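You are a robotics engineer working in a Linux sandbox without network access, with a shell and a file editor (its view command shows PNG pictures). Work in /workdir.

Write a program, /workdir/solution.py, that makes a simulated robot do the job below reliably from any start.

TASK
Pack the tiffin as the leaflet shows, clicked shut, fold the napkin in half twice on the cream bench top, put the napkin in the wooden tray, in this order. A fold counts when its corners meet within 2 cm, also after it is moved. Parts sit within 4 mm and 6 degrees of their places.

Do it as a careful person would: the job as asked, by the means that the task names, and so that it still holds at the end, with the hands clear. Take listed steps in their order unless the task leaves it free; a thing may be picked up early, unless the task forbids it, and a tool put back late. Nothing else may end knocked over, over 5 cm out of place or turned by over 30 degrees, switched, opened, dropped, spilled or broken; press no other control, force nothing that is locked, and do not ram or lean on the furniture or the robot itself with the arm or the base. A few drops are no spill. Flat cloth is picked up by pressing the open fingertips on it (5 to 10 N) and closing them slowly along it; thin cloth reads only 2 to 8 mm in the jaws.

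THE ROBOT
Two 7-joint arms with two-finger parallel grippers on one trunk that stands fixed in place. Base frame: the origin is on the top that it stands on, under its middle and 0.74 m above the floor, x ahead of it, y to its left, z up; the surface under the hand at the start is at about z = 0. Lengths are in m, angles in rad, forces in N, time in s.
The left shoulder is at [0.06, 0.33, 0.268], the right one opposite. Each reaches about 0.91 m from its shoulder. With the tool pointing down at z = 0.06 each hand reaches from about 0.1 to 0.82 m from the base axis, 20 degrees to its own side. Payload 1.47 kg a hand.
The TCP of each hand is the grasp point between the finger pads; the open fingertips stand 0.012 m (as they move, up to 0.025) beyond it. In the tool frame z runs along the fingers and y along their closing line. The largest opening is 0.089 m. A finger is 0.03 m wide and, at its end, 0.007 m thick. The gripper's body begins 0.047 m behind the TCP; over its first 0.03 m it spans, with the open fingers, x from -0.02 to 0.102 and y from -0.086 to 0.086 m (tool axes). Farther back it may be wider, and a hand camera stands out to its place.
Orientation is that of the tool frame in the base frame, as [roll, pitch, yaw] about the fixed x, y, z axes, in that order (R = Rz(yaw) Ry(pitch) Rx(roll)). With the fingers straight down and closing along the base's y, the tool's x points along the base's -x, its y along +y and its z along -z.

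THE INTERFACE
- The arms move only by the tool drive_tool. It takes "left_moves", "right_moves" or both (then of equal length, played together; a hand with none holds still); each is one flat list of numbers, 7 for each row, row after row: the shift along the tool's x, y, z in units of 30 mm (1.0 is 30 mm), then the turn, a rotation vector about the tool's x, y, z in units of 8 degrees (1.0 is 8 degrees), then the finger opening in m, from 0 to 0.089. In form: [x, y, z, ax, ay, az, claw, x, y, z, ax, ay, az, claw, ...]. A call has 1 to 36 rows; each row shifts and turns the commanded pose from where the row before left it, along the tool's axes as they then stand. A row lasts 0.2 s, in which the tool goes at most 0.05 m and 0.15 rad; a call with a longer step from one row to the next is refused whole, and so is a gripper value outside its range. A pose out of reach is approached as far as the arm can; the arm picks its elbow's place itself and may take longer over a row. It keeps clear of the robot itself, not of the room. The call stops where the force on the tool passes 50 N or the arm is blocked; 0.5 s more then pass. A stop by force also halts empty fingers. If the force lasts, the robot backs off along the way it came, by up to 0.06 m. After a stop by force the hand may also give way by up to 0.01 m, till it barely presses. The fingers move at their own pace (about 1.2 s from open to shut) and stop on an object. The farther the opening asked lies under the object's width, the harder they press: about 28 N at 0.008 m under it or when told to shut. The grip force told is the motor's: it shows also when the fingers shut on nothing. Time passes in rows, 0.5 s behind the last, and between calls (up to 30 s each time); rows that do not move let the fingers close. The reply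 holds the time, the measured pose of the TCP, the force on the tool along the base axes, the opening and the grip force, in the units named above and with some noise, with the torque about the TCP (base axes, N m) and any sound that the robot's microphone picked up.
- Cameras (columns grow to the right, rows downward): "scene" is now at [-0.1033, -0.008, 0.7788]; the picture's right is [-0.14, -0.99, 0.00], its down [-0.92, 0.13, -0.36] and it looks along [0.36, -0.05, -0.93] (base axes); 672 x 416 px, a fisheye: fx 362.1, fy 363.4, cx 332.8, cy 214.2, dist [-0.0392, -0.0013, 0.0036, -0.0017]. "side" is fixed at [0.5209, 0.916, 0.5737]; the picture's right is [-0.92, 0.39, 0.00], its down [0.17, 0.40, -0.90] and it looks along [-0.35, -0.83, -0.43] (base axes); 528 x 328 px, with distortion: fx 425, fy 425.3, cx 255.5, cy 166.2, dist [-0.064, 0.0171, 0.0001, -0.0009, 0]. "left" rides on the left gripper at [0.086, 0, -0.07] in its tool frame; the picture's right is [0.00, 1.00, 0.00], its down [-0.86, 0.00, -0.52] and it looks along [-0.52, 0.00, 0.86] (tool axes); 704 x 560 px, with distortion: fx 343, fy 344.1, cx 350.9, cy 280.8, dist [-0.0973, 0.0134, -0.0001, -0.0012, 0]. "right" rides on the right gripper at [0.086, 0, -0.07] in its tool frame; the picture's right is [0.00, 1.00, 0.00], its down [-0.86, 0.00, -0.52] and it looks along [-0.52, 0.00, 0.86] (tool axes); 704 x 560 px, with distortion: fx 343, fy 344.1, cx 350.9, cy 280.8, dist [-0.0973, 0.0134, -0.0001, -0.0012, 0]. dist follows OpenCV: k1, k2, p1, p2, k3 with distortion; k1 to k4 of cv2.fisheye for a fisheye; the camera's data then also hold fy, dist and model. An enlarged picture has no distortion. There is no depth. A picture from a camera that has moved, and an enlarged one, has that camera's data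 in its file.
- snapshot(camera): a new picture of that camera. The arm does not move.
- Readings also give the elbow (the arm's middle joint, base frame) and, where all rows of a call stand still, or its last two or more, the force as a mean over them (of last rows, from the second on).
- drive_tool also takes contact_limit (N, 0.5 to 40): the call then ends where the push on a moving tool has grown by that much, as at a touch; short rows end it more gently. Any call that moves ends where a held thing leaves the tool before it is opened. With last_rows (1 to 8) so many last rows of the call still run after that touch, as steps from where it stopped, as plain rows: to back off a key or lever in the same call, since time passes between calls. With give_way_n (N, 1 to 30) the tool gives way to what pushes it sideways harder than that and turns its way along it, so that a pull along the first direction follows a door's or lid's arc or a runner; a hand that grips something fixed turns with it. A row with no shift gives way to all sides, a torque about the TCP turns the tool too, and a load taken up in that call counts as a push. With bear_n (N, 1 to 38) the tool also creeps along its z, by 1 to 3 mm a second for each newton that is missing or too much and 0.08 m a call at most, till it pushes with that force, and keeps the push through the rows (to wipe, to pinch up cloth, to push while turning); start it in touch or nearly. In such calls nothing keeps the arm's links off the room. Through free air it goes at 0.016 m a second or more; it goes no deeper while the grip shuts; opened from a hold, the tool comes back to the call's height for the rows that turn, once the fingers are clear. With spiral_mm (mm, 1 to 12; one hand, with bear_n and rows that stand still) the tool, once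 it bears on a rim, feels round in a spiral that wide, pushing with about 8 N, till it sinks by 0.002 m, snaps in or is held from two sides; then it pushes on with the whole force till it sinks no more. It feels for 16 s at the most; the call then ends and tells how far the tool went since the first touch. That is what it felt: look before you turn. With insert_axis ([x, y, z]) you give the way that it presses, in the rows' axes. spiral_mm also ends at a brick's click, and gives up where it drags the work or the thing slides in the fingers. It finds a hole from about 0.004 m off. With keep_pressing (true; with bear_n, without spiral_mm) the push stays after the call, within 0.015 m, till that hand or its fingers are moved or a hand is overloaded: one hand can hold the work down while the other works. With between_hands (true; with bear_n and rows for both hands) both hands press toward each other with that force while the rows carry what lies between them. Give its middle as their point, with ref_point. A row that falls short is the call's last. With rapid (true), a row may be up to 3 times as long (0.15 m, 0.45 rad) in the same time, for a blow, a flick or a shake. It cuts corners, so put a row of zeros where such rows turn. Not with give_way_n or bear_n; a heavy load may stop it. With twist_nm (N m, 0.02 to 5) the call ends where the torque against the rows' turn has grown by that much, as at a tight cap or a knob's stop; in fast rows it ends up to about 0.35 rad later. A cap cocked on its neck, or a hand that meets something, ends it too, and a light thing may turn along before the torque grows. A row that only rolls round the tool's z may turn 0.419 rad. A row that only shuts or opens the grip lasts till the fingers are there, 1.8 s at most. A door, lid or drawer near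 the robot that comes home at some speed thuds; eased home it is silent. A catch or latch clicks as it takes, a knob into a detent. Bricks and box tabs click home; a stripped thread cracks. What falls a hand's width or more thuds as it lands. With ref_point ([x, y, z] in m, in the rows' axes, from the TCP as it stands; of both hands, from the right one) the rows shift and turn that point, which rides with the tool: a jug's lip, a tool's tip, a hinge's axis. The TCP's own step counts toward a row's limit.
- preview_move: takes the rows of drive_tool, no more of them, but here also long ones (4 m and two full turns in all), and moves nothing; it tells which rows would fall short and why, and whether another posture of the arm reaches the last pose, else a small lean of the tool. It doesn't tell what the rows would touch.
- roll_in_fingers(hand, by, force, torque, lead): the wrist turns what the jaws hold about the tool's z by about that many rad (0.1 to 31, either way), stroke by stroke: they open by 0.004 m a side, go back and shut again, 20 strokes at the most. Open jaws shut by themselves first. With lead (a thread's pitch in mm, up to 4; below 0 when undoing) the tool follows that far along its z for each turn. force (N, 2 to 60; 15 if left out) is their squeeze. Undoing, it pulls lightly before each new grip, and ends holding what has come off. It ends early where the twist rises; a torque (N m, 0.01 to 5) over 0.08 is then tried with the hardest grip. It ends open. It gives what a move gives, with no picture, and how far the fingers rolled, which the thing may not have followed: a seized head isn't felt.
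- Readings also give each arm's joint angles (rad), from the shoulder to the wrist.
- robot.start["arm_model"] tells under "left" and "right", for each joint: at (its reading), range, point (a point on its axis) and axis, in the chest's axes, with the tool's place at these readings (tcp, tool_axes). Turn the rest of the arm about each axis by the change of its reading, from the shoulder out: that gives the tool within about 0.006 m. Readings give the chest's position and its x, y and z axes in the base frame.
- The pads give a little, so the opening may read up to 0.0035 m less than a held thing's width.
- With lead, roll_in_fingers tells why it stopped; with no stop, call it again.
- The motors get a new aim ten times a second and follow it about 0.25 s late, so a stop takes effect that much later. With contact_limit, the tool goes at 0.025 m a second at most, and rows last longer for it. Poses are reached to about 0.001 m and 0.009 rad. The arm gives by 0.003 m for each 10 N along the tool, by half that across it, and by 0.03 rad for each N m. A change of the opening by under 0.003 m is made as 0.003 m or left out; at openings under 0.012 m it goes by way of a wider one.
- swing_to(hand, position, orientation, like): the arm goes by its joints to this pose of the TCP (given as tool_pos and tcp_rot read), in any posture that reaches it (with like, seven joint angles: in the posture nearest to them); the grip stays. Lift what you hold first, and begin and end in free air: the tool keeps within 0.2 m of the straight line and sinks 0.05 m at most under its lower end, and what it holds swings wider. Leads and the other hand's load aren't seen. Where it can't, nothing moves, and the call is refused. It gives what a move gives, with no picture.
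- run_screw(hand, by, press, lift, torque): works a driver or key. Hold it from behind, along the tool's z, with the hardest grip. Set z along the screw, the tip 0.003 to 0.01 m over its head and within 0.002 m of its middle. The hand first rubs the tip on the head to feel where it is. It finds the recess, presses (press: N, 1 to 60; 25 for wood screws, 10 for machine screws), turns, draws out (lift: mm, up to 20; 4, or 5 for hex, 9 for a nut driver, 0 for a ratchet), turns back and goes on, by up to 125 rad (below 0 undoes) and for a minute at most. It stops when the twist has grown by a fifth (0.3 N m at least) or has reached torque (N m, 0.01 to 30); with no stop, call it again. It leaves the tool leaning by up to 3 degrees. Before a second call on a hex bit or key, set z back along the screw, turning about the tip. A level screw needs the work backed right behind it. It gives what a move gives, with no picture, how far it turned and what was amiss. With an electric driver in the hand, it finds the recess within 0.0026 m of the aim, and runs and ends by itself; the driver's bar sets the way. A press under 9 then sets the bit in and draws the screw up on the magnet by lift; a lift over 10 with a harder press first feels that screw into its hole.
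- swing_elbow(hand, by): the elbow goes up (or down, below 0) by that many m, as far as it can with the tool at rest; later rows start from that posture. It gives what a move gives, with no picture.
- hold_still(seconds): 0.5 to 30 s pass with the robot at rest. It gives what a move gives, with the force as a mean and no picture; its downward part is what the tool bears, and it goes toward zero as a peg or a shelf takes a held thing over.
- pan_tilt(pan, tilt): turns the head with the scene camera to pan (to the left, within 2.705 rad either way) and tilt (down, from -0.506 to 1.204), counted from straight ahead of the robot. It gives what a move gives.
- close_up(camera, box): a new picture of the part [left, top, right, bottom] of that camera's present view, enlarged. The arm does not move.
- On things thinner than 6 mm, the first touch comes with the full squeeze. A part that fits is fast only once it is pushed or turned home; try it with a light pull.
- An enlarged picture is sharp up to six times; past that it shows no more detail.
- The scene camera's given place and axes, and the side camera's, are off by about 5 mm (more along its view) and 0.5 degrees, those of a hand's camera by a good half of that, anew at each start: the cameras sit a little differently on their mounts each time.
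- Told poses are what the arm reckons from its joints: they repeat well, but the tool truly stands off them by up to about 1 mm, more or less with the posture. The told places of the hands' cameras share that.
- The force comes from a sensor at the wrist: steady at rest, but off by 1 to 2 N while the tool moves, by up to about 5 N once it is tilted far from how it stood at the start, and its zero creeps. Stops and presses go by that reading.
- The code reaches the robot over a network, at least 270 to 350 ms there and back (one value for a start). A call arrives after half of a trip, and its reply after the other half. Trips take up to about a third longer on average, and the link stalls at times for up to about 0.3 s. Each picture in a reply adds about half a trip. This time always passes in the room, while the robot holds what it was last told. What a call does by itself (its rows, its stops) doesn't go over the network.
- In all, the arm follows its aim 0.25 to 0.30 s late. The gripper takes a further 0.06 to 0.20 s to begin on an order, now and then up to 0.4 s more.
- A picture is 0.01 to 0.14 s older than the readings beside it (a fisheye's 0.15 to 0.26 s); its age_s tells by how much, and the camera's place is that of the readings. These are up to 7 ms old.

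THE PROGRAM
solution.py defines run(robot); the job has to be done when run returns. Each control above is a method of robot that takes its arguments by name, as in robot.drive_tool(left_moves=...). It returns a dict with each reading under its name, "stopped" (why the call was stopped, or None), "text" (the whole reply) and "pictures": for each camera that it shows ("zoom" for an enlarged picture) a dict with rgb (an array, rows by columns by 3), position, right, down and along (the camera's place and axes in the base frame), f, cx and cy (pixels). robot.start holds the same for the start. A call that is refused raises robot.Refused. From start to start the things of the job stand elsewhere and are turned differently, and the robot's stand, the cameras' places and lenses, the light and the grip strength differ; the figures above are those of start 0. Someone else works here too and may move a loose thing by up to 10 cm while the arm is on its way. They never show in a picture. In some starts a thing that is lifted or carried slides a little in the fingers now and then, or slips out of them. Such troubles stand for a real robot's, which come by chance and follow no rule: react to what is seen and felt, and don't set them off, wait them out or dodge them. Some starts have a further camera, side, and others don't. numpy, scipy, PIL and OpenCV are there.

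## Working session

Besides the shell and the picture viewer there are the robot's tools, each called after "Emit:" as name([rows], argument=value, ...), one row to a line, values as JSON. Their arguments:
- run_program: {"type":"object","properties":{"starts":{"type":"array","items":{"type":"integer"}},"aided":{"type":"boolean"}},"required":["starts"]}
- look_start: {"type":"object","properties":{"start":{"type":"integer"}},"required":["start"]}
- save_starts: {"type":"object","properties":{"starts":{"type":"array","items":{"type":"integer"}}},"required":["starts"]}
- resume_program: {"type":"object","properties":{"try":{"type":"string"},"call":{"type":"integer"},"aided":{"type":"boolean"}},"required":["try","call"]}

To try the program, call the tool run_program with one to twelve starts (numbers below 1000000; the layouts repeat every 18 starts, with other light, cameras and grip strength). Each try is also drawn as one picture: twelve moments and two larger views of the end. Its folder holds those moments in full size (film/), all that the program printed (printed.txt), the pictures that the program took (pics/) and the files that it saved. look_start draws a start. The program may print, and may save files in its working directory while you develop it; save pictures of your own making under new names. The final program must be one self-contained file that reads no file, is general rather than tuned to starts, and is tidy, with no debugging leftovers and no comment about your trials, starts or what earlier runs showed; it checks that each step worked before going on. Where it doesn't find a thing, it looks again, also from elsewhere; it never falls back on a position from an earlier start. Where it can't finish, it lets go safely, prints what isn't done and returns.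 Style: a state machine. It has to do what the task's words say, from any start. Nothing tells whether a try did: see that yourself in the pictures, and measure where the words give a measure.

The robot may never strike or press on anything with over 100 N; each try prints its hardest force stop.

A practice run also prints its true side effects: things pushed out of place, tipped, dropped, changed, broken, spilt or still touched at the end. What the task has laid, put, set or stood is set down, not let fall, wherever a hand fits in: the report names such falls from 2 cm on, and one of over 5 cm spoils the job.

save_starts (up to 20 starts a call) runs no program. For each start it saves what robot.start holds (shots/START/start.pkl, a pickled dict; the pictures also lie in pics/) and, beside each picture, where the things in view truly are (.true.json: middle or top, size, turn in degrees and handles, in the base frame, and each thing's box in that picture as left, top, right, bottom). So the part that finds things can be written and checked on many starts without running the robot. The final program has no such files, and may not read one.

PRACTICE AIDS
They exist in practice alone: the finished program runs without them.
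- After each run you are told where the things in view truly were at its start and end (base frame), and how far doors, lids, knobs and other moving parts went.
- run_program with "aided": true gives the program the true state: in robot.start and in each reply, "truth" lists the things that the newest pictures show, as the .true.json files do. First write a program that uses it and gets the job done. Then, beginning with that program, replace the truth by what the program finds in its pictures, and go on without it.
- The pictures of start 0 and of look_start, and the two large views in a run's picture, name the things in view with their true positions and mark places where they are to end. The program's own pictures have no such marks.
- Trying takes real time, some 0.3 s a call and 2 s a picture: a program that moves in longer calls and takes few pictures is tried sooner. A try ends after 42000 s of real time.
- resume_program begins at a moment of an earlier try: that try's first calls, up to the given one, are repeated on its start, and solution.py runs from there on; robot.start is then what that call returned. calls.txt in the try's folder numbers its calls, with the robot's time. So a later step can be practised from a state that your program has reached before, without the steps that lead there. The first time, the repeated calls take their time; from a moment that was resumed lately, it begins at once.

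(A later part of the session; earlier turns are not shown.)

```bash
cd /workdir; cat src/55_pack.py src/70_job.py
```

```text
# ------------------------------------------------------ packing the tiffin

SPOON_LEAN = 9 * DEG
RELEASE = 0.005    # how much the fingers open to let go; there is little room for them inside a tin


def backed(frame, distance):
    return frame @ shift(-distance * Z)


def withdrawn(frame):
    """Straight up from this tool pose, or back along the fingers where they lie flatter."""
    return np.where(frame[..., 2:3, 2:3] < -0.9, raised(frame, 0.05), backed(frame, 0.05))


@dataclass
class Errand:
    """A part to be brought to one of some poses: swung to a place beside that pose, or else carried level."""
    part: object
    hold: Hold
    goals: np.ndarray
    beside: np.ndarray = None
    height: float = None    # at which it is carried, if not over everything

    @property
    def level(self):
        return self.beside is None


class Packer:
    """Picks the parts up and seats them."""

    def __init__(self, mover, eyes, scout):
        self.mover, self.eyes, self.scout, self.room = mover, eyes, scout, mover.room
        self.held = self.origin = None
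        self.tried, self.clicked = {}, set()

    def overhead(self, frames, height=None):
        """The poses raised to this height, or else till they clear everything on the bench."""
        height = height or max(some[2] for tubes in self.room.tubes.values() for some in tubes) + 0.025
        return raised(frames, height - frames[..., 2, 3])

    def lifted(self, errand, place):
        return self.overhead(place, errand.height) if errand.level else raised(place, 0.05)

    def approach(self, errand, goals):
        """The part's last poses on the way to the goals."""
        if errand.level:
            return [self.overhead(goals, errand.height), goals]
        return [goals @ shift(errand.beside), goals @ shift(errand.beside * Z), goals]

    def plan(self, errand, clearance=0.0):
        """The arm, the grasp and the posture to begin in; None if there is no way."""
        hold, place, ignore = errand.hold, self.scout.places[errand.part.name], [errand.part.name]
        picks, puts = place @ hold.grasps, errand.goals[:, None] @ hold.grasps
        opened = moved_balls(place @ shift(hold.entry) @ hold.grasps, hand_balls(hold.width + hold.slack))
        gaps = [self.room.gap(opened, ignore) * self.room.off_ground(opened),
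                self.room.gap(moved_balls(puts, hand_balls(hold.width + RELEASE)), ignore)]
        merits = hold.merits + sum(np.where(gap > 0, np.minimum(gap, 0.012), -np.inf) for gap in gaps)
        merits = merits - 0.002 * abs(wrap(yaw_of(puts) - yaw_of(picks))) - 0.0005 * abs(yaw_of(picks))
        ranked = np.argsort(-merits, axis=None)[:np.isfinite(merits).sum()]
        for first in range(0, min(len(ranked), 1500), 300):
            goal, grasp = np.divmod(ranked[first:first + 300], len(picks))
            ways = [[backed(picks[grasp], 0.08), picks[grasp], self.lifted(errand, place) @ hold.grasps[grasp]],
                    [frames @ hold.grasps[grasp] for frames in self.approach(errand, errand.goals[goal])]
                    + [withdrawn(puts[goal, grasp])]]
            choice = self.mover.choose([sum(ways, [])] if errand.level else ways, hold.width + RELEASE,
                                       merits[goal, grasp], ignore, clearance)
            if choice:
                return choice[0], hold.grasps[grasp[choice[1]]], choice[2]
        return None

    def take(self, errand, plan=None):
        """Picks the part up in a way that suits the errand. Gives the arm."""
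        mover, scout, part, width = self.mover, self.scout, errand.part, errand.hold.width
        plan = plan or self.plan(errand)
        if not plan:
            errand.hold.slack = 0.007
            plan = self.plan(errand)
        if not plan:
            raise Setback(f'the hands find no way to move the {part.name}')
        arm, grasp, posture = plan
        self.note('plan', arm.name, round(yaw_of(scout.places[part.name] @ grasp) / DEG), np.round(posture, 1))
        mover.rest(mover.other(arm))
        mover.travel(arm, backed(scout.places[part.name] @ grasp, 0.08), posture)
        mover.grip(arm, width + errand.hold.slack)
        mover.go(arm, backed(scout.confirm(arm, part) @ grasp, 0.04), step=0.02)
        place = scout.confirm(arm, part)
        entry = place @ shift(errand.hold.entry) @ grasp
        mover.go(arm, backed(entry, 0.04))
        mover.feel(arm, entry, 5, 0.004)
        if apart(arm.pose, entry) > 0.005:
            self.note('met', mm(place_of(inverse(entry) @ arm.pose)), np.round(arm.force, 1), mm(place_of(grasp))); self.eyes.look(arm.name)
            raise Setback(f'the fingers met something on the way to the {part.name}')
        if any(errand.hold.entry):
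            mover.go(arm, shift(place_of(place @ grasp - entry)) @ arm.aim, step=0.002)
        mover.grip(arm, max(width - 0.009, 0))
        self.note('grip', arm.width, np.round(1000 * (place_of(arm.pose) - place_of(place @ grasp)), 1), np.round(arm.force, 1))
        if not max(width - 0.004, 0.001) < arm.width < width + 0.003:
            raise Setback(f'the fingers did not get the {part.name}')
        self.grasp(arm, part, place)
        self.origin = part, place, arm.joints
        scout.forget(part)
        mover.lift(arm, 0.02 if errand.level else 0.05, step=0.008)
        return arm

    def grasp(self, arm, part, frame):
        self.held = inverse(arm.pose) @ frame
        arm.load = moved_balls(self.held, part.balls)

    def measure_held(self, arm, part):
        """Sees how the part sits in the fingers now."""
        frame = arm.pose @ self.held
        view = self.scout.picture_of(arm, part, frame)
        sighting, merit = best_fit([view], [Sighting(part.shape, frame, part.loose, held=True)], 0.004, step=0.001)
        self.note('held', np.round(1000 * (place_of(sighting.pose) - place_of(frame)), 1), np.round(spin_of(sighting.pose @ inverse(frame)) / DEG, 1), round(float(merit), 2))
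        if merit > 0.3:
            self.grasp(arm, part, sighting.pose)

    def skim(self, arm, goal, least=None):
        """Carries the part straight to the tool's goal, and no higher than the things on the bench call for."""
        loose = [self.room.tubes[part.name][0][2] for part in PARTS[:8] if part.name in self.scout.places]
        least = least or max(loose, default=0.02) + 0.01
        ends = np.array([arm.aim, goal]) @ self.held
        way = np.array(in_pieces([self.overhead(ends, least) @ inverse(self.held)], 0.02, 0.12)[0])
        rises, balls = np.arange(0, 0.2, 0.01), np.vstack([hand_balls(arm.width), arm.load])
        needed = ((self.room.gap(moved_balls(raised(way[:, None], rises), balls)) < 0.012) * (rises + 0.01)).max(1)
        needed[-1] = ends[1, 2, 3] - least
        steps = np.arange(len(way))
        heights = (needed - 0.03 * np.maximum(abs(steps[:, None] - steps) - 1, 0)).max(1)
        self.note('skim', mm(least), mm(heights))
        self.mover.go(arm, *raised(way, heights), goal, step=0.025)

    def carry(self, arm, errand):
        """Brings the held part near the first goal that the arm can follow down. Gives its number."""
        mover, width = self.mover, arm.width + RELEASE
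        way = [frames @ inverse(self.held) for frames in self.approach(errand, errand.goals)]
        start = self.lifted(errand, arm.aim @ self.held) @ inverse(self.held) if errand.level else arm.aim
        laden = errand.level or mover.plan(arm, [start, way[0]], width, posture=arm.joints)[0] > 0
        load, arm.load = arm.load, arm.load[:0]
        gaps, postures = mover.plan(arm, [start] + way, width, posture=arm.joints)[0] * laden, None
        if not (errand.level or (gaps > 0).any()):
            gaps, postures = mover.plan(arm, way, width)
        arm.load = load
        merits = np.minimum(gaps, 0.012) - 0.002 * abs(wrap(yaw_of(way[0]) - yaw_of(arm.aim)))
        best = best_of(gaps, merits, f'the arm cannot bring the {errand.part.name} there')
        self.note('carry', errand.level, postures is None)
        if errand.level:
            self.skim(arm, way[0][best], errand.height)
        elif postures is None:
            mover.go(arm, way[0][best], step=0.025)
        else:
            mover.travel(arm, way[0][best], postures[best])
        return best

    def let_go(self, arm):
        self.mover.grip(arm, min(max(arm.width + RELEASE, 0.012), OPEN))
        arm.load, self.held = arm.load[:0], None
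        self.mover.go(arm, withdrawn(arm.aim), step=0.012)

    def put_back(self, arm):
        """Sets the held part down where it was taken, or else on what lies below it."""
        part, place, posture = self.origin
        goal = place @ inverse(self.held)
        with suppress(FellShort):
            self.mover.go(arm, self.overhead(arm.aim @ self.held) @ inverse(self.held), step=0.015)
        try:
            above = raised(goal, 0.06)
            self.mover.travel(arm, above, arm.solve(above[None], posture[None])[0][0])
            self.scout.record(part, place)
        finally:
            self.mover.feel(arm, raised(arm.aim, -(arm.aim @ self.held)[2, 3] - 0.005), 4, 0.005)

    def set_down(self, errand, plan=None):
        """Moves the part to one of the errand's goals on the board. Gives that pose."""
        arm = self.take(errand, plan)
        goal = errand.goals[self.carry(arm, errand)]
        self.measure_held(arm, errand.part)
        self.mover.go(arm, raised(goal, 0.015) @ inverse(self.held), step=0.015)
        self.mover.feel(arm, raised(goal, -0.004) @ inverse(self.held), 3)
        self.note('down', mm(place_of(arm.pose @ self.held) - place_of(goal)))
        self.let_go(arm)
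        return goal

    def on_board(self, yaws):
        x, y, yaw = choices((0.05, 0.1, 0), (-0.05, 0.03), yaws)
        return self.room.board @ upright(vector(x, y, BOARD_TOP), yaw)

    def stand_handle(self):
        """Sets the lying handle on the board so steeply that it tips onto its bar, or first where that can be done."""
        scout, start = self.scout, self.scout.places['handle']
        steep = self.on_board(ROUND[::2]) @ shift(0.004 * Z) @ turn(X, 25 * DEG)
        stand = Errand(HANDLE, HANDLE.by_legs(), steep, vector(0, 0.02, 0.04))
        errand, plan = stand, self.plan(stand)
        for site in self.on_board(np.array([90, 60, 120, 30, 150, 0, 180]) * DEG) @ LYING:
            if plan:
                break
            scout.record(HANDLE, site)
            suits = self.plan(stand, 0.002)
            scout.record(HANDLE, start)
            errand = Errand(HANDLE, HANDLE.by_end(), site[None], 0.04 * Y)
            plan = suits and self.plan(errand)
        scout.search([HANDLE], place_of(self.set_down(errand, plan)))

    def seats(self, part):
        middle = part.seat.copy()
        if part.base in self.scout.seated:
            middle[:2] = self.scout.seated[part.base][:2, 3]
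        return upright(middle, part.symmetry)

    def errand(self, part):
        hold = replace(part.hold(), slack=0.008) if part.name in self.tried else part.hold()
        return Errand(part, hold, self.scout.carrier @ self.seats(part), part.beside)

    def line_up(self, arm, part):
        """Brings the held part over its seat, as both are seen now. Gives the seat."""
        mover, scout = self.mover, self.scout
        for _ in range(3):
            errand = self.errand(part)
            seat = self.tried[part.name] = self.seats(part)[self.carry(arm, errand)]
            if errand.level:
                mover.go(arm, arm.aim @ shift(-0.04 * X))
            if scout.check_carrier(arm):
                scout.sight_slot(arm) if part is SPOON else self.measure_held(arm, part)
                way = self.approach(errand, scout.carrier @ seat)[:-1]
                mover.go(arm, *[frame @ inverse(self.held) for frame in way], step=0.015)
                return seat
            mover.lift(arm, 0.1)
            scout.seek_carrier([self.eyes.look(arm.name)], *(place_of(scout.carrier) + side for side in (-0.2, 0.2)))
        raise Setback('the carrier is not to be seen')

    def sight_base(self, arm, part, goal):
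        """The part's goal, set right by a close look at what it goes on."""
        base = NAMED[part.base]
        guess = raised(goal, base.seat[2] - part.seat[2])
        self.mover.go(arm, raised(goal, 0.035 if part.is_lid else 0.06) @ inverse(self.held), step=0.015)
        frame = self.scout.match(base, [self.scout.picture_of(arm, base, guess)], [guess], 0.006)
        self.measure_held(arm, part)
        self.note('confirm', base, frame, self.scout.last, None if frame is None else np.round(1000 * (place_of(frame) - place_of(goal)), 1))
        return goal if frame is None else shift((place_of(frame) - place_of(goal))[:2]) @ goal

    def lower(self, arm, part, goal):
        """Lowers the tool to the goal, and feels for the fit if the part lands on a rim. Tells whether it got there."""
        mover = self.mover
        off = lambda: np.round(1000 * (place_of(arm.pose) - place_of(goal)), 1)
        over = 0.014
        if not mover.feel(arm, raised(goal, over), 6, 0.005):
            self.note('hover', off())
            mover.line_up(arm, goal)
            mover.feel(arm, raised(arm.aim, -over - 0.004), 4)
        self.note('touch', off(), np.round(arm.force, 1), mover.heard)
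        if arm.pose[2, 3] > goal[2, 3] + over + 0.005:
            raise Setback(f'the {part.name} met something on its way down')
        for search in ({}, {'spiral_mm': 3}, {'spiral_mm': 6}):
            if arm.pose[2, 3] > goal[2, 3] + 0.0025:
                mover.rows({arm: [(arm.aim, arm.opening)] * 5}, bear_n=5, insert_axis=(-arm.aim[2, :3]).tolist(), **search)
                self.note('borne', search, off(), np.round(arm.force, 1), mover.heard)
        if arm.pose[2, 3] > goal[2, 3] + 0.004:
            return False
        if part.is_lid and norm(place_of(arm.pose - goal)[:2]) > 0.0015:
            mover.go(arm, raised(goal, 0.002), step=0.001)
            self.note('centred', off())
        return True

    def thread(self, arm, seat):
        """Slides one corner of the leaning spoon into the slot, and the rest after it. Tells whether it went in."""
        mover, lean = self.mover, np.sign((seat @ inverse(self.held))[:3, 2] @ seat[:3, 1]) * SPOON_LEAN

        def tool(across, along, height, share=1.0):
            offset = vector(across, along * np.sign(lean), height)
            return seat @ shift(offset) @ turn(X, share * lean) @ inverse(self.held)

        mouth = SLOT_TOP - SPOON.seat[2]
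        off = lambda: (np.round(1000 * place_of(inverse(seat) @ arm.pose @ self.held), 1), np.round(arm.force, 1))
        for reach in (0.002, 0.0035):
            mover.go(arm, tool(-reach, 0.0025, mouth + 0.013), step=0.01)
            mover.line_up(arm, arm.aim)
            mover.feel(arm, shift(-0.017 * Z) @ arm.aim, 2.5, 0.0015)
            self.note('touch', *off(), round(np.arccos(-arm.pose[2, 2]) / DEG))
            start, first = arm.aim, tool(-reach, 0.0025, 0)
            sweep = [(-reach, 0.0025)] * 3 + [(across, 0.0025) for across in np.linspace(-reach, reach + 0.0015, 11)]
            sweep += [(reach + 0.0005, along) for along in np.linspace(0.0025, -0.002, 8)]
            mover.rows({arm: [(shift(place_of(tool(*point, 0) - first)) @ start, arm.opening) for point in sweep]},
                       bear_n=3, insert_axis=(-arm.aim[2, :3]).tolist())
            self.note('swept', *off())
            tip = place_of(inverse(seat) @ arm.aim @ self.held)
            mover.go(arm, tool(tip[0], 0, tip[2], 0), step=0.002)
            self.note('upright', *off())
            bottom = shift(-(tip[2] + 0.002) * Z) @ arm.aim
            mover.feel(arm, bottom, 6, 0.003)
            self.note('in', *off())
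            if 0.007 < apart(arm.pose, bottom) < mouth - 0.005:
                mover.feel(arm, bottom, 15, 0.002)
                self.note('in', *off())
            if (inverse(seat) @ arm.pose @ self.held)[2, 3] < 0.016:
                return True
            mover.lift(arm, 0.02, step=0.005)
        return False

    def touch_top(self, arm, lid, frame):
        """Sets the lowest edge of the fingertips on the middle of the lid."""
        self.mover.grip(arm, 0.014)
        edge = shift(np.clip(arm.aim[2, 0] / 10, -0.006, 0.006) * X)
        top = by_tips(shift(apply(frame, lid.height * Z)) @ turn_of(arm.aim) @ edge, 0.014)
        self.mover.go(arm, raised(top, 0.008), step=0.015)
        self.mover.line_up(arm, top)
        self.mover.feel(arm, raised(arm.aim, -0.013), 3)
        self.note('top', np.round(1000 * (place_of(arm.pose) - place_of(top)), 1))

    def clear_off(self, arm):
        """Raises the empty hand, whose fingertips may have borne on something."""
        with suppress(Slipped):
            self.mover.lift(arm, 0.01, step=0.005)
        self.mover.lift(arm, max(self.overhead(arm.aim)[2, 3] - arm.aim[2, 3], 0.005))

    def centre_pickle(self, arm, lid):
        """Slides the pickle pot, which stands loose, to the middle by the fingertips on its lid."""
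        for _ in range(3):
            frame, step = self.scout.pickle_astray(arm)
            self.note('astray', np.round(1000 * step, 1))
            if norm(step) < 0.0016:
                return
            self.touch_top(arm, lid, frame)
            slide = [(shift(share * step) @ arm.aim, arm.opening) for share in (0, 0, 0, 0, 0.25, 0.5, 0.75, 1, 1, 1)]
            self.mover.rows({arm: slide}, bear_n=4, insert_axis=(-arm.aim[2, :3]).tolist())
            self.clear_off(arm)

    def pack(self, part):
        """Takes the part to its seat, and sees that it sits there."""
        mover, scout = self.mover, self.scout
        if part.name in self.tried and (part.name not in scout.places or part.name in self.clicked):
            scout.find_carrier_again(mover.left)
            if scout.check_seat(mover.left, part, self.tried[part.name], part.name in self.clicked or not part.clicks):
                return
            if part.name in self.clicked:
                raise Setback(f'the {part.name} clicked, but is not seen in its place')
        if part.name not in scout.places:
            scout.find_spoon() if part is SPOON else scout.search([part])
        for _ in range(4):
            if part is HANDLE and scout.places[part.name][2, 2] < 0.9:
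                self.stand_handle()
        arm = self.take(self.errand(part))
        seat = self.line_up(arm, part)
        goal = self.sight_base(arm, part, scout.carrier @ seat) if part.base else scout.carrier @ seat
        home = self.thread(arm, goal) if part is SPOON else self.lower(arm, part, goal @ inverse(self.held))
        if part is HANDLE:
            home = mover.push(arm)
        goal = arm.pose @ self.held
        self.let_go(arm)
        if home and part.is_lid:
            self.touch_top(arm, part, goal)
            home = mover.push(arm)
        if home and part.clicks:
            self.clicked.add(part.name)
        self.clear_off(arm)
        if home and part.name == 'pickle lid':
            self.centre_pickle(arm, part)
        if not scout.check_seat(arm, part, seat, home):
            raise Setback(f'the {part.name} does not sit in its place')

    def draw_out(self, cloth):
        """Takes the empty carrier by a post and draws it out from under the cloth, no farther than needed."""
        mover, start = self.mover, self.scout.carrier
        x, y, yaw = choices(np.arange(0.27, 0.39, 0.01), np.arange(0, 0.1, 0.01), np.arange(-60, 61, 15) * DEG)
        sites = upright(vector(x, start[1, 3] + y), yaw_of(start) + yaw)
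        points = apply(sites, FOOTPRINT)
        room = np.minimum(self.room.free_top(points, ['carrier']), cloth.query(points[..., :2])[0] - 0.006).min(1)
        merits = 5 * np.minimum(room, 0.016) - apart(sites, start) - 0.04 * abs(yaw)
        site, post, side = choices(np.argsort(-merits)[:20], (0, 1), np.array([90, -90, 60, -60, 120, -120]) * DEG)
        grasps = by_tips(shift(POSTS[post] + (POST_SHOULDER - 0.03) * Z) @ pointing(side), 2 * POST_RADIUS)
        way = [raised(start @ grasps, 0.07), start @ grasps, sites[site] @ grasps, raised(sites[site] @ grasps, 0.07)]
        choice = mover.choose([way], 0.04, merits[site] + 0.02 * abs(np.sin(side)), ['carrier'])
        if not choice:
            raise Setback('the hands find no way to move the carrier')
        arm, best, posture = choice
        above, pick, put, _ = (frames[best] for frames in way)
        self.note('draw', arm.name, mm(place_of(sites[site[best]] - start)), round(yaw[site[best]] / DEG), mm(room[site[best]]))
        mover.rest(mover.other(arm))
        mover.travel(arm, above, posture)
        mover.grip(arm, 0.04)
        if not self.scout.check_carrier(arm) or mover.feel(arm, pick, 5, 0.005):
            raise Setback('the carrier is no longer where it was')
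        mover.grip(arm, 0)
        self.note('grip', arm.width)
        if arm.width > POST_RADIUS:
            mover.go(arm, raised(pick, 0.002), raised(put, 0.002), put, step=0.008)
            self.scout.record_carrier(sites[site[best]])
        mover.grip(arm, 0.03)
        mover.lift(arm, 0.07)

    def park(self):
        """Carries the tiffin to the board, turned so that a hand can put the spoon in."""
        scout, start, seat = self.scout, self.scout.carrier, self.scout.seated['handle']
        x, y, yaw = choices((0.07, 0.02), (0.04, -0.01), ROUND)
        sites = self.room.board @ upright(vector(x, y, BOARD_TOP), yaw)
        turns = [abs(wrap(yaw_of(sites) - yaw)) for yaw in (yaw_of(scout.places['spoon']) + np.pi, yaw_of(start))]
        for site in sites[np.argsort(turns[0] + 0.3 * turns[1] - 15 * (x + y))]:
            scout.record_carrier(site)
            suits = self.plan(self.errand(SPOON), 0.001)
            scout.record_carrier(start)
            scout.record(TIFFIN, start @ seat)
            errand = Errand(TIFFIN, TIFFIN.hold(), site[None] @ seat, height=POST_SHOULDER + 0.03)
            plan = suits and self.plan(errand)
            if plan:
                self.note('site', mm(place_of(site)), round(yaw_of(site) / DEG))
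                return scout.record_carrier(self.set_down(errand, plan) @ inverse(seat))
        raise Setback('the hands find no way to move the tiffin')


# ------------------------------------------------------- the state machine

class Job:
    """Each state is a method that is told how often it has failed, checks its work and gives the next state."""

    def __init__(self, robot):
        self.mover = Mover(robot)
        self.eyes = Eyes(self.mover)
        self.scout = Scout(self.mover, self.eyes)
        self.packer = Packer(self.mover, self.eyes, self.scout)
        self.folder = Folder(self.mover, self.eyes)
        self.waiting, self.spreads = list(PARTS), 0
        self.to_do = ['packing the tiffin', 'folding the napkin', 'putting the napkin in the tray']
        self.after_setback = {self.check_first_fold: self.first_fold, self.check_second_fold: self.first_fold,
                              self.second_fold: self.check_first_fold, self.stow: self.check_second_fold,
                              self.check_tray: self.first_fold}

    def survey(self, failures):
        self.scout.survey(failures)
        self.scout.find_carrier_again(self.mover.left)
        return self.uncover

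    def uncover(self, failures):
        """Frees the carrier if the napkin lies on it."""
        for _ in range(3):
            cloth = KDTree(self.folder.inspect().cloth()[:, :2])
            if len(self.scout.covered(cloth)) < 3:
                return self.calibrate
            self.packer.draw_out(cloth)
            self.scout.find_carrier_again(self.mover.left)
        raise Setback('the napkin stays on the carrier')

    def calibrate(self, failures):
        if failures:
            self.scout.find_carrier_again(self.mover.left)
        for arm, first in zip(self.mover.arms, (-120, -150)):
            self.scout.calibrate(arm, first + 35 * failures + np.array([0, 120, 240]))
        return self.find_parts

    def find_parts(self, failures):
        if SPOON.name not in self.scout.places:
            self.scout.find_spoon()
        self.scout.search(PARTS[-2::-1], turned=0.6 * failures)
        return self.pack

    def pack(self, failures):
        self.packer.pack(self.waiting[0])
        self.note('PACKED', self.waiting[0].name)
        self.waiting.pop(0)
        if self.waiting:
            return self.park if self.waiting == [SPOON] else self.pack
        self.to_do.pop(0)
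        return self.first_fold

    def park(self, failures):
        """Moves the tiffin to the emptied board, which frees the bench top for the napkin."""
        if failures:
            self.scout.find_carrier_again(self.mover.left)
        self.packer.park()
        return self.pack

    def first_fold(self, failures):
        gingham = self.folder.inspect()
        pair = self.folder.flat_pair(gingham)
        if pair and failures < 2 and self.folder.first_fold(pair):
            return self.check_first_fold
        self.spreads += 1
        if self.spreads > 14:
            raise Setback('the napkin does not come to lie flat')
        if self.spreads % 3 != 1 or not self.folder.draw_clear(gingham):
            self.folder.spread(gingham)
        return self.first_fold

    def check_first_fold(self, failures):
        self.folder.check_strip()
        return self.second_fold

    def second_fold(self, failures):
        if failures > 1:
            return self.first_fold
        self.folder.second_fold()
        return self.check_second_fold

    def check_second_fold(self, failures):
        self.folder.check_quarter(0)
        return self.stow

    def stow(self, failures):
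        self.scout.find_tray(self.mover.right)
        tray = self.folder.face_tray()
        self.folder.check_quarter(0)
        self.folder.stow(tray, TIP_DEPTH + 0.003 * failures)
        return self.check_tray

    def check_tray(self, failures):
        tray = self.mover.room.tray
        for _ in range(3):
            x, y, _ = local(tray, self.folder.check_quarter(TRAY_FLOOR))
            extent = np.quantile(np.maximum(abs(x), abs(y)), 0.995)
            self.note('in tray', mm(extent))
            if extent < TRAY_HALF - TRAY_WALL - 0.008:
                self.to_do.clear()
                return None
            self.folder.centre(tray)
        raise Setback('the napkin does not lie inside the tray')

    def recover(self, setback):
        """Sets down what the hands hold, opens them and draws them back."""
        with suppress(Setback):
            self.folder.let_down()
        for arm in self.mover.arms:
            with suppress(Setback):
                if len(arm.load) and not isinstance(setback, Slipped):
                    self.packer.put_back(arm)
            with suppress(Setback):
                if len(arm.load) or arm.pose[2, 3] < 0.2:
                    self.packer.let_go(arm)
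                    self.packer.clear_off(arm)

    def run(self, state):
        failures, setbacks = {}, 0
        while state:
            self.note('STATE', state.__name__)
            try:
                following = state(failures.get(state, 0))
                state, failures = following, {**failures, state: 0}
            except Setback as setback:
                print(f'{state.__name__}: {setback}')
                self.note('SETBACK', state.__name__, setback)
                self.recover(setback)
                failures[state], setbacks = failures.get(state, 0) + 1, setbacks + 1
                if failures[state] > 6 or setbacks > 40:
                    break
                state = self.after_setback.get(state, state)
        for arm in self.mover.arms:
            with suppress(Setback):
                self.mover.rest(arm)
        print('Not done: ' + ', '.join(self.to_do) if self.to_do else 'Done.')


def run(robot):
    job = Job(robot)
    job.run(job.survey)
```

```bash
cd /workdir; cat src/35_eyes.py src/40_find.py src/42_things.py
```

```text
def bench_colour(view):
    """The colour of the brighter, nearly colourless half of the picture."""
    colours = view.rgb[::4, ::4].reshape(-1, 3).astype(float)
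    colours = colours[colours.min(1) > 0.6 * colours.max(1)]
    return np.median(colours[colours.sum(1) >= np.median(colours.sum(1))], axis=0)


class Eyes:
    """Takes pictures, and knows how each camera sits on its mount and tints what it sees."""

    def __init__(self, mover):
        self.mover = mover
        self.mounts = {name: np.zeros(6) for name in ('left', 'right', 'scene')}
        self.whites = {}
        self.plain = {name: self.view(name, mover.robot.start['pictures'][name]) for name in ('left', 'right')}

    def carrier(self, camera):
        return {'left': self.mover.left.pose, 'right': self.mover.right.pose, 'scene': np.eye(4)}[camera]

    def view(self, camera, picture):
        arms = self.mover.left, self.mover.right
        cover = [MAST[:3]] + [arm.body()[:-len(arm.load) or None] for arm in arms]
        load = np.vstack([moved_balls(arm.pose, arm.load) for arm in arms])
        view = View(picture, self.carrier(camera), self.mounts[camera], np.vstack(cover), load)
        view.white = self.whites.setdefault(camera, bench_colour(view))
        return view

    def look(self, camera):
        self.plain[camera] = self.view(camera, self.mover.call('snapshot', camera=camera)['pictures'][camera])
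        return self.plain[camera]

    def close_up(self, camera, point, radius):
        """An enlarged picture of the ball around this point."""
        plain = self.plain[camera]
        point = apply(plain.carrier @ inverse(self.carrier(camera)), point)
        size = np.array(plain.rgb.shape[1::-1])
        half = np.clip(radius * plain.scale(point), 45, size.min() / 2 - 1)
        middle = np.clip(plain.project(point), half, size - half)
        box = [int(value) for value in (*(middle - half), *(middle + half))]
        return self.view(camera, self.mover.call('close_up', camera=camera, box=box)['pictures']['zoom'])

    def aim(self, arm, point, distance=0.3, lean=10 * DEG, yaw=None):
        """Brings the hand's camera over the point, and the other arm out of the way."""
        self.mover.rest(self.mover.other(arm))
        yaw = yaw_of(arm.pose) if yaw is None else yaw
        farther, aside = choices((0, 0.06, 0.12), np.arange(-180, 180, 20) * DEG)
        goals = viewing(point, yaw + aside, distance + farther, lean)
        gaps, postures = self.mover.plan(arm, [goals], arm.opening)
        ranked = np.argsort(0.01 * abs(aside) + 0.2 * farther - np.minimum(gaps, 0.02))
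        for best in ranked[gaps[ranked] > 0][:12:3]:
            with suppress(Setback):
                return self.mover.travel(arm, goals[best], postures[best])
        raise Setback('the camera cannot get there')

    def look_at(self, arm, point, radius, *manner, **more):
        self.aim(arm, point, *manner, **more)
        return self.close_up(arm.name, point, radius)


# ---------------------------------------------------------- finding things

BENCH = vector(0.02, -0.75), vector(0.7, 0.75)
ROUND = np.arange(-180, 180, 15) * DEG


def best_fit(views, guesses, reach, merit=lambda sighting: 0.0, step=0.0012, keep=4):
    """Slides each guess to where it fits, refines the likeliest, and gives the best with its merit."""
    merits = np.array([guess.scan(views, reach, step) + merit(guess) for guess in guesses])
    likely = [guesses[i] for i in np.argsort(-merits)[:keep]]
    for guess in likely:
        fit(views, [guess], 2.5 * step)
    return max(((guess, guess.score(views) + merit(guess)) for guess in likely), key=lambda found: found[1],
               default=(None, 0.0))


def colour_map(view, name, low, high, height, pitch):
    """A grid, and on it 1 where the picture has this colour, 0 where not and 0.4 where it shows nothing."""
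    grid = level_grid(low, high, height, pitch)
    image, seen = view.flattened(grid)
    return np.where(seen, has_colour(image, view.white, name), 0.4), grid


def colour_share(views, frame, patches):
    """The share of a thing's patches, given in its own frame for each eye, that shows the right colour."""
    shares = []
    for view in views:
        for points, colour in patches(apply(inverse(frame), view.eye)):
            points = apply(frame, points)
            hits = has_colour(view.colours(points), view.white, colour)[view.sees(points)]
            shares += [min(1.0, 1.4 * hits.mean())] if len(hits) else []
    return np.mean(shares or 0.0)


def distinct(points):
    return [point for i, point in enumerate(points) if all(norm(point - other) > 0.008 for other in points[:i])]


def find_slab(views, shape, colour, half, height):
    """The board or the tray: a rectangle of one colour."""
    def pattern(x, y):
        beyond = np.maximum(abs(x) - half[0], abs(y) - half[1])
        return np.where(beyond < 0, 1.0, -1.0) * (abs(beyond) < 0.03)

    face = [(level_grid(-np.array(half), half, height, 0.01).reshape(-1, 3), colour)]
    guesses = [Sighting(shape, raised(frame, -height)) for view in views
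               for _, frame in find_pattern(*colour_map(view, colour, *BENCH, height, 0.005), pattern, 0.26,
                                            np.arange(-90, 90, 4) * DEG)]
    return best_fit(views, guesses, 0.012, lambda guess: colour_share(views, guess.pose, lambda eye: face) - 1, 0.003)


def find_leaflet(views):
    guesses = []
    for view, yaw in product(views, np.arange(-24, 25, 4) * DEG):
        guesses.append(Sighting(leaflet_shape, upright((0.5, 0), yaw)))
        shifts = level_grid((-0.14, -0.4), (0.14, 0.4), 0, 0.006).reshape(-1, 3)
        guesses[-1].pose = shift(shifts[guesses[-1].scores([view], shifts, 0.003).argmax()]) @ guesses[-1].pose
    return best_fit(views, guesses, 0.009, step=0.003)


def find_carrier(views, room, shape, stack, low, high):
    rings = (stack, [TIN_RADIUS]) if stack else (0.006, [0.058, 0.045, 0.0405])
    middles = distinct([middle for view in views for middle in find_circles(view, low, high, *rings, 25)
                        if room.free_top(middle, ['carrier', 'board'][:1 + bool(stack)]) > 0.02])
    guesses = [Sighting(shape, upright(room.on_ground(middle), yaw), STANDING)
               for middle, yaw in product(middles[:12], np.arange(0, 360, 10) * DEG)]
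    rough, merit = best_fit(views, guesses, 0.006, step=0.002)
    return best_fit(views, rough.fan(8), 0.006) if rough else (rough, merit)


# ------------------------------------------------------ the tiffin's parts
# Each has its outline, patches of colour and balls in its own frame, and knows where to guess it in pictures.

@dataclass
class Hold:
    """Ways to hold a part: tool poses in its frame with their merits, and what the jaws read on it."""
    grasps: np.ndarray
    merits: np.ndarray
    width: float
    slack: float = 0.018
    entry: tuple = (0, 0, 0)    # how far from its place on the part the hand comes down


@dataclass(eq=False)
class Part:
    """A round part: its size and colours, where its foot belongs in the carrier, and how it is held."""
    name: str
    radius: float
    height: float
    wall: str
    top: str
    seat: np.ndarray
    tips: np.ndarray    # the middle of the fingertips that hold it
    width: float        # what the jaws read on it
    base: str = None    # the part that it is lined up with, if not the carrier
    spread, tilted = STANDING, (0.005, 0.005, 0.001, 0.06, 0.06, 1e-5)
    loose = (0.003, 0.003, 0.001, 0.03, 0.03, 1e-5)
    symmetry, beside = ROUND, None

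    @property
    def is_lid(self):
        return self.name.endswith('lid')

    clicks = is_lid

    @property
    def balls(self):
        size = min(self.height / 2, 0.008)
        around = (self.radius - size) * towards(np.linspace(0, 2 * np.pi, int(3 * self.radius / size)))
        layers = [around + z * Z for z in np.linspace(size, self.height - size, int(self.height / size / 1.5))]
        core = min(self.height / 2, self.radius)
        return np.vstack([balls_at(np.vstack(layers), size), [0, 0, core, core]])

    def tubes(self, frame):
        hollow = self.radius - 0.003 if self.tips[1] else -1
        return [tube(apply(frame, self.height * Z), self.radius, hollow)]

    def shape(self, eye):
        if self.is_lid:
            return can(eye, self.radius, 0 * Z, self.height, 0.0014)
        if self.name != 'cover':
            return can(eye, self.radius, 0.0016 * Z, self.height - 0.0016)
        return np.vstack([circle(self.radius, 0.006 * Z), can(eye, self.width / 2, 0.02 * Z, 0.006)])

    def patches(self, eye):
        around = towards(heading(eye) + np.linspace(-0.6, 0.6, 7))
        wall = np.vstack([self.radius * around + share * self.height * Z for share in (0.4, 0.65)])
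        top = self.height * Z + self.radius * np.vstack([share * around for share in (-0.2, 0.2, 0.6)])
        shows_wall = self.wall and norm(eye[:2]) - self.radius > 0.2 * eye[2]
        return [(top, self.top), (wall, self.wall)][:1 + bool(shows_wall)]

    def guesses(self, views, room, low, high):
        rim = BOARD_TOP / 2 + (0.006 if self.name == 'cover' else self.height)
        middles = distinct([middle for view in views for middle in find_circles(view, low, high, rim, [self.radius], 7)])
        return [frame for middle in middles for frame in room.stances(middle, self.radius)]

    def hold(self):
        """A tin by its rim, the others across their middle."""
        sides, pitches = ((0, np.pi), (0,)) if self.tips[1] else ((0,), (0, -10, 10, -20))
        yaw, side, pitch = choices(ROUND, sides, np.array(pitches) * DEG)
        grasps = turn(Z, yaw) @ shift(self.tips) @ pointing(side, pitch)
        return Hold(by_tips(grasps, self.width), -0.03 * abs(pitch), self.width)


class Handle:
    """The origin lies in the middle of the bar's underside; x runs along the bar and z into the loop."""
    name, seat, base, is_lid, clicks = 'handle', POST_SHOULDER * Z, None, False, True
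    spread = tilted = 0.005, 0.005, 0.002, 0.06, 0.06, 0.05
    loose = 0.003, 0.003, 0.003, 0.08, 0.05, 0.05
    symmetry, beside = np.array([0, np.pi]), None
    bend = towards(np.linspace(0, np.pi / 2, 5))[:, :2] * 0.01 + (LOOP_HALF - 0.01, LOOP_TOP - 0.01)
    half = np.vstack([(LOOP_HALF, 0.018), (LOOP_HALF, 0.022), bend, np.c_[[0.02, 0.014, 0.008, 0.003], [LOOP_TOP] * 4]])
    loop = np.insert(np.vstack([half, half[::-1] * [-1, 1]]), 1, 0, axis=1)
    balls = np.vstack([balls_at(vector(np.linspace(-0.053, 0.053, 12), 0, BAR_HALF[2]), 0.009),
                       balls_at(loop, LOOP_RADIUS)])

    def tubes(self, frame):
        return [tube(ball[:3] + ball[3] * Z, ball[3], height=0.03)
                for ball in moved_balls(frame, self.balls[[0, 2, 4, 7, 9, 11, 13, 16, 19, 22, 25, 28, 31]])]

    def shape(self, eye):
        return np.vstack([block(eye, BAR_HALF[2] * Z, BAR_HALF), rod(eye, self.loop, LOOP_RADIUS)])

    def patches(self, eye):
        return [(self.balls[:12, :3], 'black'), (self.loop, 'black')]

    def guesses(self, views, room, low, high):
        """Lying or standing, also with one end on the board."""
        def pattern(x, y):
            beyond = np.maximum(abs(x) - BAR_HALF[0], abs(y) - 0.007)
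            return np.where(beyond < 0, 1.0, -1.0) * ((beyond < 0) | (beyond > 0.012))

        for view in views:
            for _, bar in find_pattern(*colour_map(view, 'black', low, high, 0.014, 0.002), pattern, 0.085,
                                       np.arange(0, 180, 5) * DEG, 2):
                for frame, posture, aside in product((bar, bar @ turn(Z, np.pi)), (LYING, np.eye(4)), (0, 0.01)):
                    ends = np.array([room.on_ground(apply(frame, (end * BAR_HALF[0], aside, 0))) for end in (-1, 1)])
                    slope = turn(Y, (ends[0, 2] - ends[1, 2]) / (2 * BAR_HALF[0]))
                    yield upright(ends.mean(0), yaw_of(frame)) @ slope @ posture

    def hold(self):
        """Standing, by the top of its loop, with the fingertips just over the bar."""
        grasps = shift(0.013 * Z) @ pointing(self.symmetry)
        return Hold(by_tips(grasps, 2 * LOOP_RADIUS), np.zeros(2), 2 * LOOP_RADIUS, 0.022)

    def by_end(self):
        """Lying, by one end of its bar."""
        end, side, lean = choices((1, -1), (0, np.pi), np.arange(-45, 46, 15) * DEG)
        tips = vector(end * 0.056, 0.0095 * abs(np.sin(lean)) - 0.0045, BAR_HALF[2])
        grasps = shift(tips) @ turn(X, -np.pi / 2) @ pointing(side, lean)
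        return Hold(by_tips(grasps, 2 * BAR_HALF[2]), -0.015 * abs(lean), 2 * BAR_HALF[2], 0.016)

    def by_legs(self):
        """Lying, across both legs of its loop, with the camera on the loop's side."""
        pitch, width = np.array([90, 84]) * DEG, 2 * (LOOP_HALF + LOOP_RADIUS)
        grasps = shift(0.028 * Z) @ pointing(-np.pi / 2, pitch) @ shift(0.004 * Z)
        return Hold(by_tips(grasps, width), np.array([0, -0.005]), width, OPEN - width, 0.005 * Z)


class Tiffin(Handle):
    """The closed tiffin, known and held by its handle."""
    name = 'carrier'

    def tubes(self, frame):
        return super().tubes(frame) + [tube(place_of(frame), 0.058)]


class Spoon:
    """The origin is the end of the stem; z runs to the bowl and x into its dome."""
    name, seat, base, is_lid, clicks = 'spoon', SLOT + 0.004 * Z, None, False, False
    spread = 0.005, 0.005, 0.0003, 0.01, 0.01, 0.2
    loose = tilted = 0.003, 0.003, 0.001, 0.05, 0.05, 0.05
    symmetry, beside = np.array([np.pi]), vector(-0.04, 0, 0.044)
    balls = np.vstack([balls_at(np.outer(np.arange(0.006, 0.08, 0.01), Z), 0.006), [0, 0, BOWL[2], 0.0135]])

    def tubes(self, frame):
        return [tube(apply(frame, 0.032 * Z), 0.015), tube(apply(frame, BOWL + 0.014 * Z), 0.014)]

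    def shape(self, eye):
        rise, angles = np.linspace(0.036, 0.078, 15), np.linspace(0, 2 * np.pi, 33)
        ray = unit((eye - BOWL) / BOWL_SIZE)
        aside = unit(np.cross(ray, Z))
        contour = BOWL_SIZE * (np.outer(np.cos(angles), aside) + np.outer(np.sin(angles), np.cross(ray, aside)))
        dome = lines(BOWL + contour, np.gradient(contour, axis=0))[contour[:, 0] > 0]
        rim = BOWL_SIZE * vector(0, np.cos(angles), np.sin(angles))
        rim = lines(BOWL + rim, np.gradient(rim, axis=0))[(eye[0] < 0) | (rim @ ray > 0)]
        stem = [lines(vector(-0.0011 * side * np.sign(eye[0] * eye[1]), side * (0.0065 - 0.019 * rise), rise), Z)
                for side in (1, -1)]
        return np.vstack([dome, rim, *stem])

    def patches(self, eye):
        return [(BOWL + 0.004 * np.array([X, X + Y, X - Y, X + Z, X - Z]), 'steel')]

    def hold(self):
        """By the flats of its stem, from the side."""
        yaw, pitch = choices((np.pi / 2, -np.pi / 2), np.array([55, 45, 65]) * DEG)
        grasps = shift(0.057 * Z) @ pointing(yaw, pitch) @ shift(0.009 * Z)
        return Hold(by_tips(grasps, 0), -0.01 * abs(pitch - 55 * DEG), 0.002, 0.016)


def tin(colour, top, level):
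    return Part(colour + ' tin', TIN_RADIUS, 0.04, colour, top, (0.005 + level * TIN_PITCH) * Z,
                vector(0, 0.0405, 0.025), 0.006)


HANDLE, TIFFIN, SPOON = Handle(), Tiffin(), Spoon()
PARTS = [tin('yellow', 'yellow', 0), tin('green', 'pale', 1), tin('red', 'pale', 2),
         Part('salt pot', 0.018, 0.036, 'blue', 'pale', SALT_RING + 0.004 * Z, 0.02 * Z, 0.036),
         Part('pickle pot', 0.018, 0.025, None, 'red', 0.081 * Z, 0.011 * Z, 0.0345, 'red tin'),
         Part('salt lid', 0.021, 0.013, None, 'blue', SALT_RING + 0.031 * Z, 0.003 * Z, 0.0416, 'salt pot'),
         Part('pickle lid', 0.021, 0.013, None, 'orange', 0.097 * Z, 0.003 * Z, 0.0416, 'pickle pot'),
         Part('cover', 0.043, 0.026, None, 'pale', 0.113 * Z, 0.016 * Z, 0.0192), HANDLE, SPOON]
NAMED = {part.name: part for part in PARTS}
```

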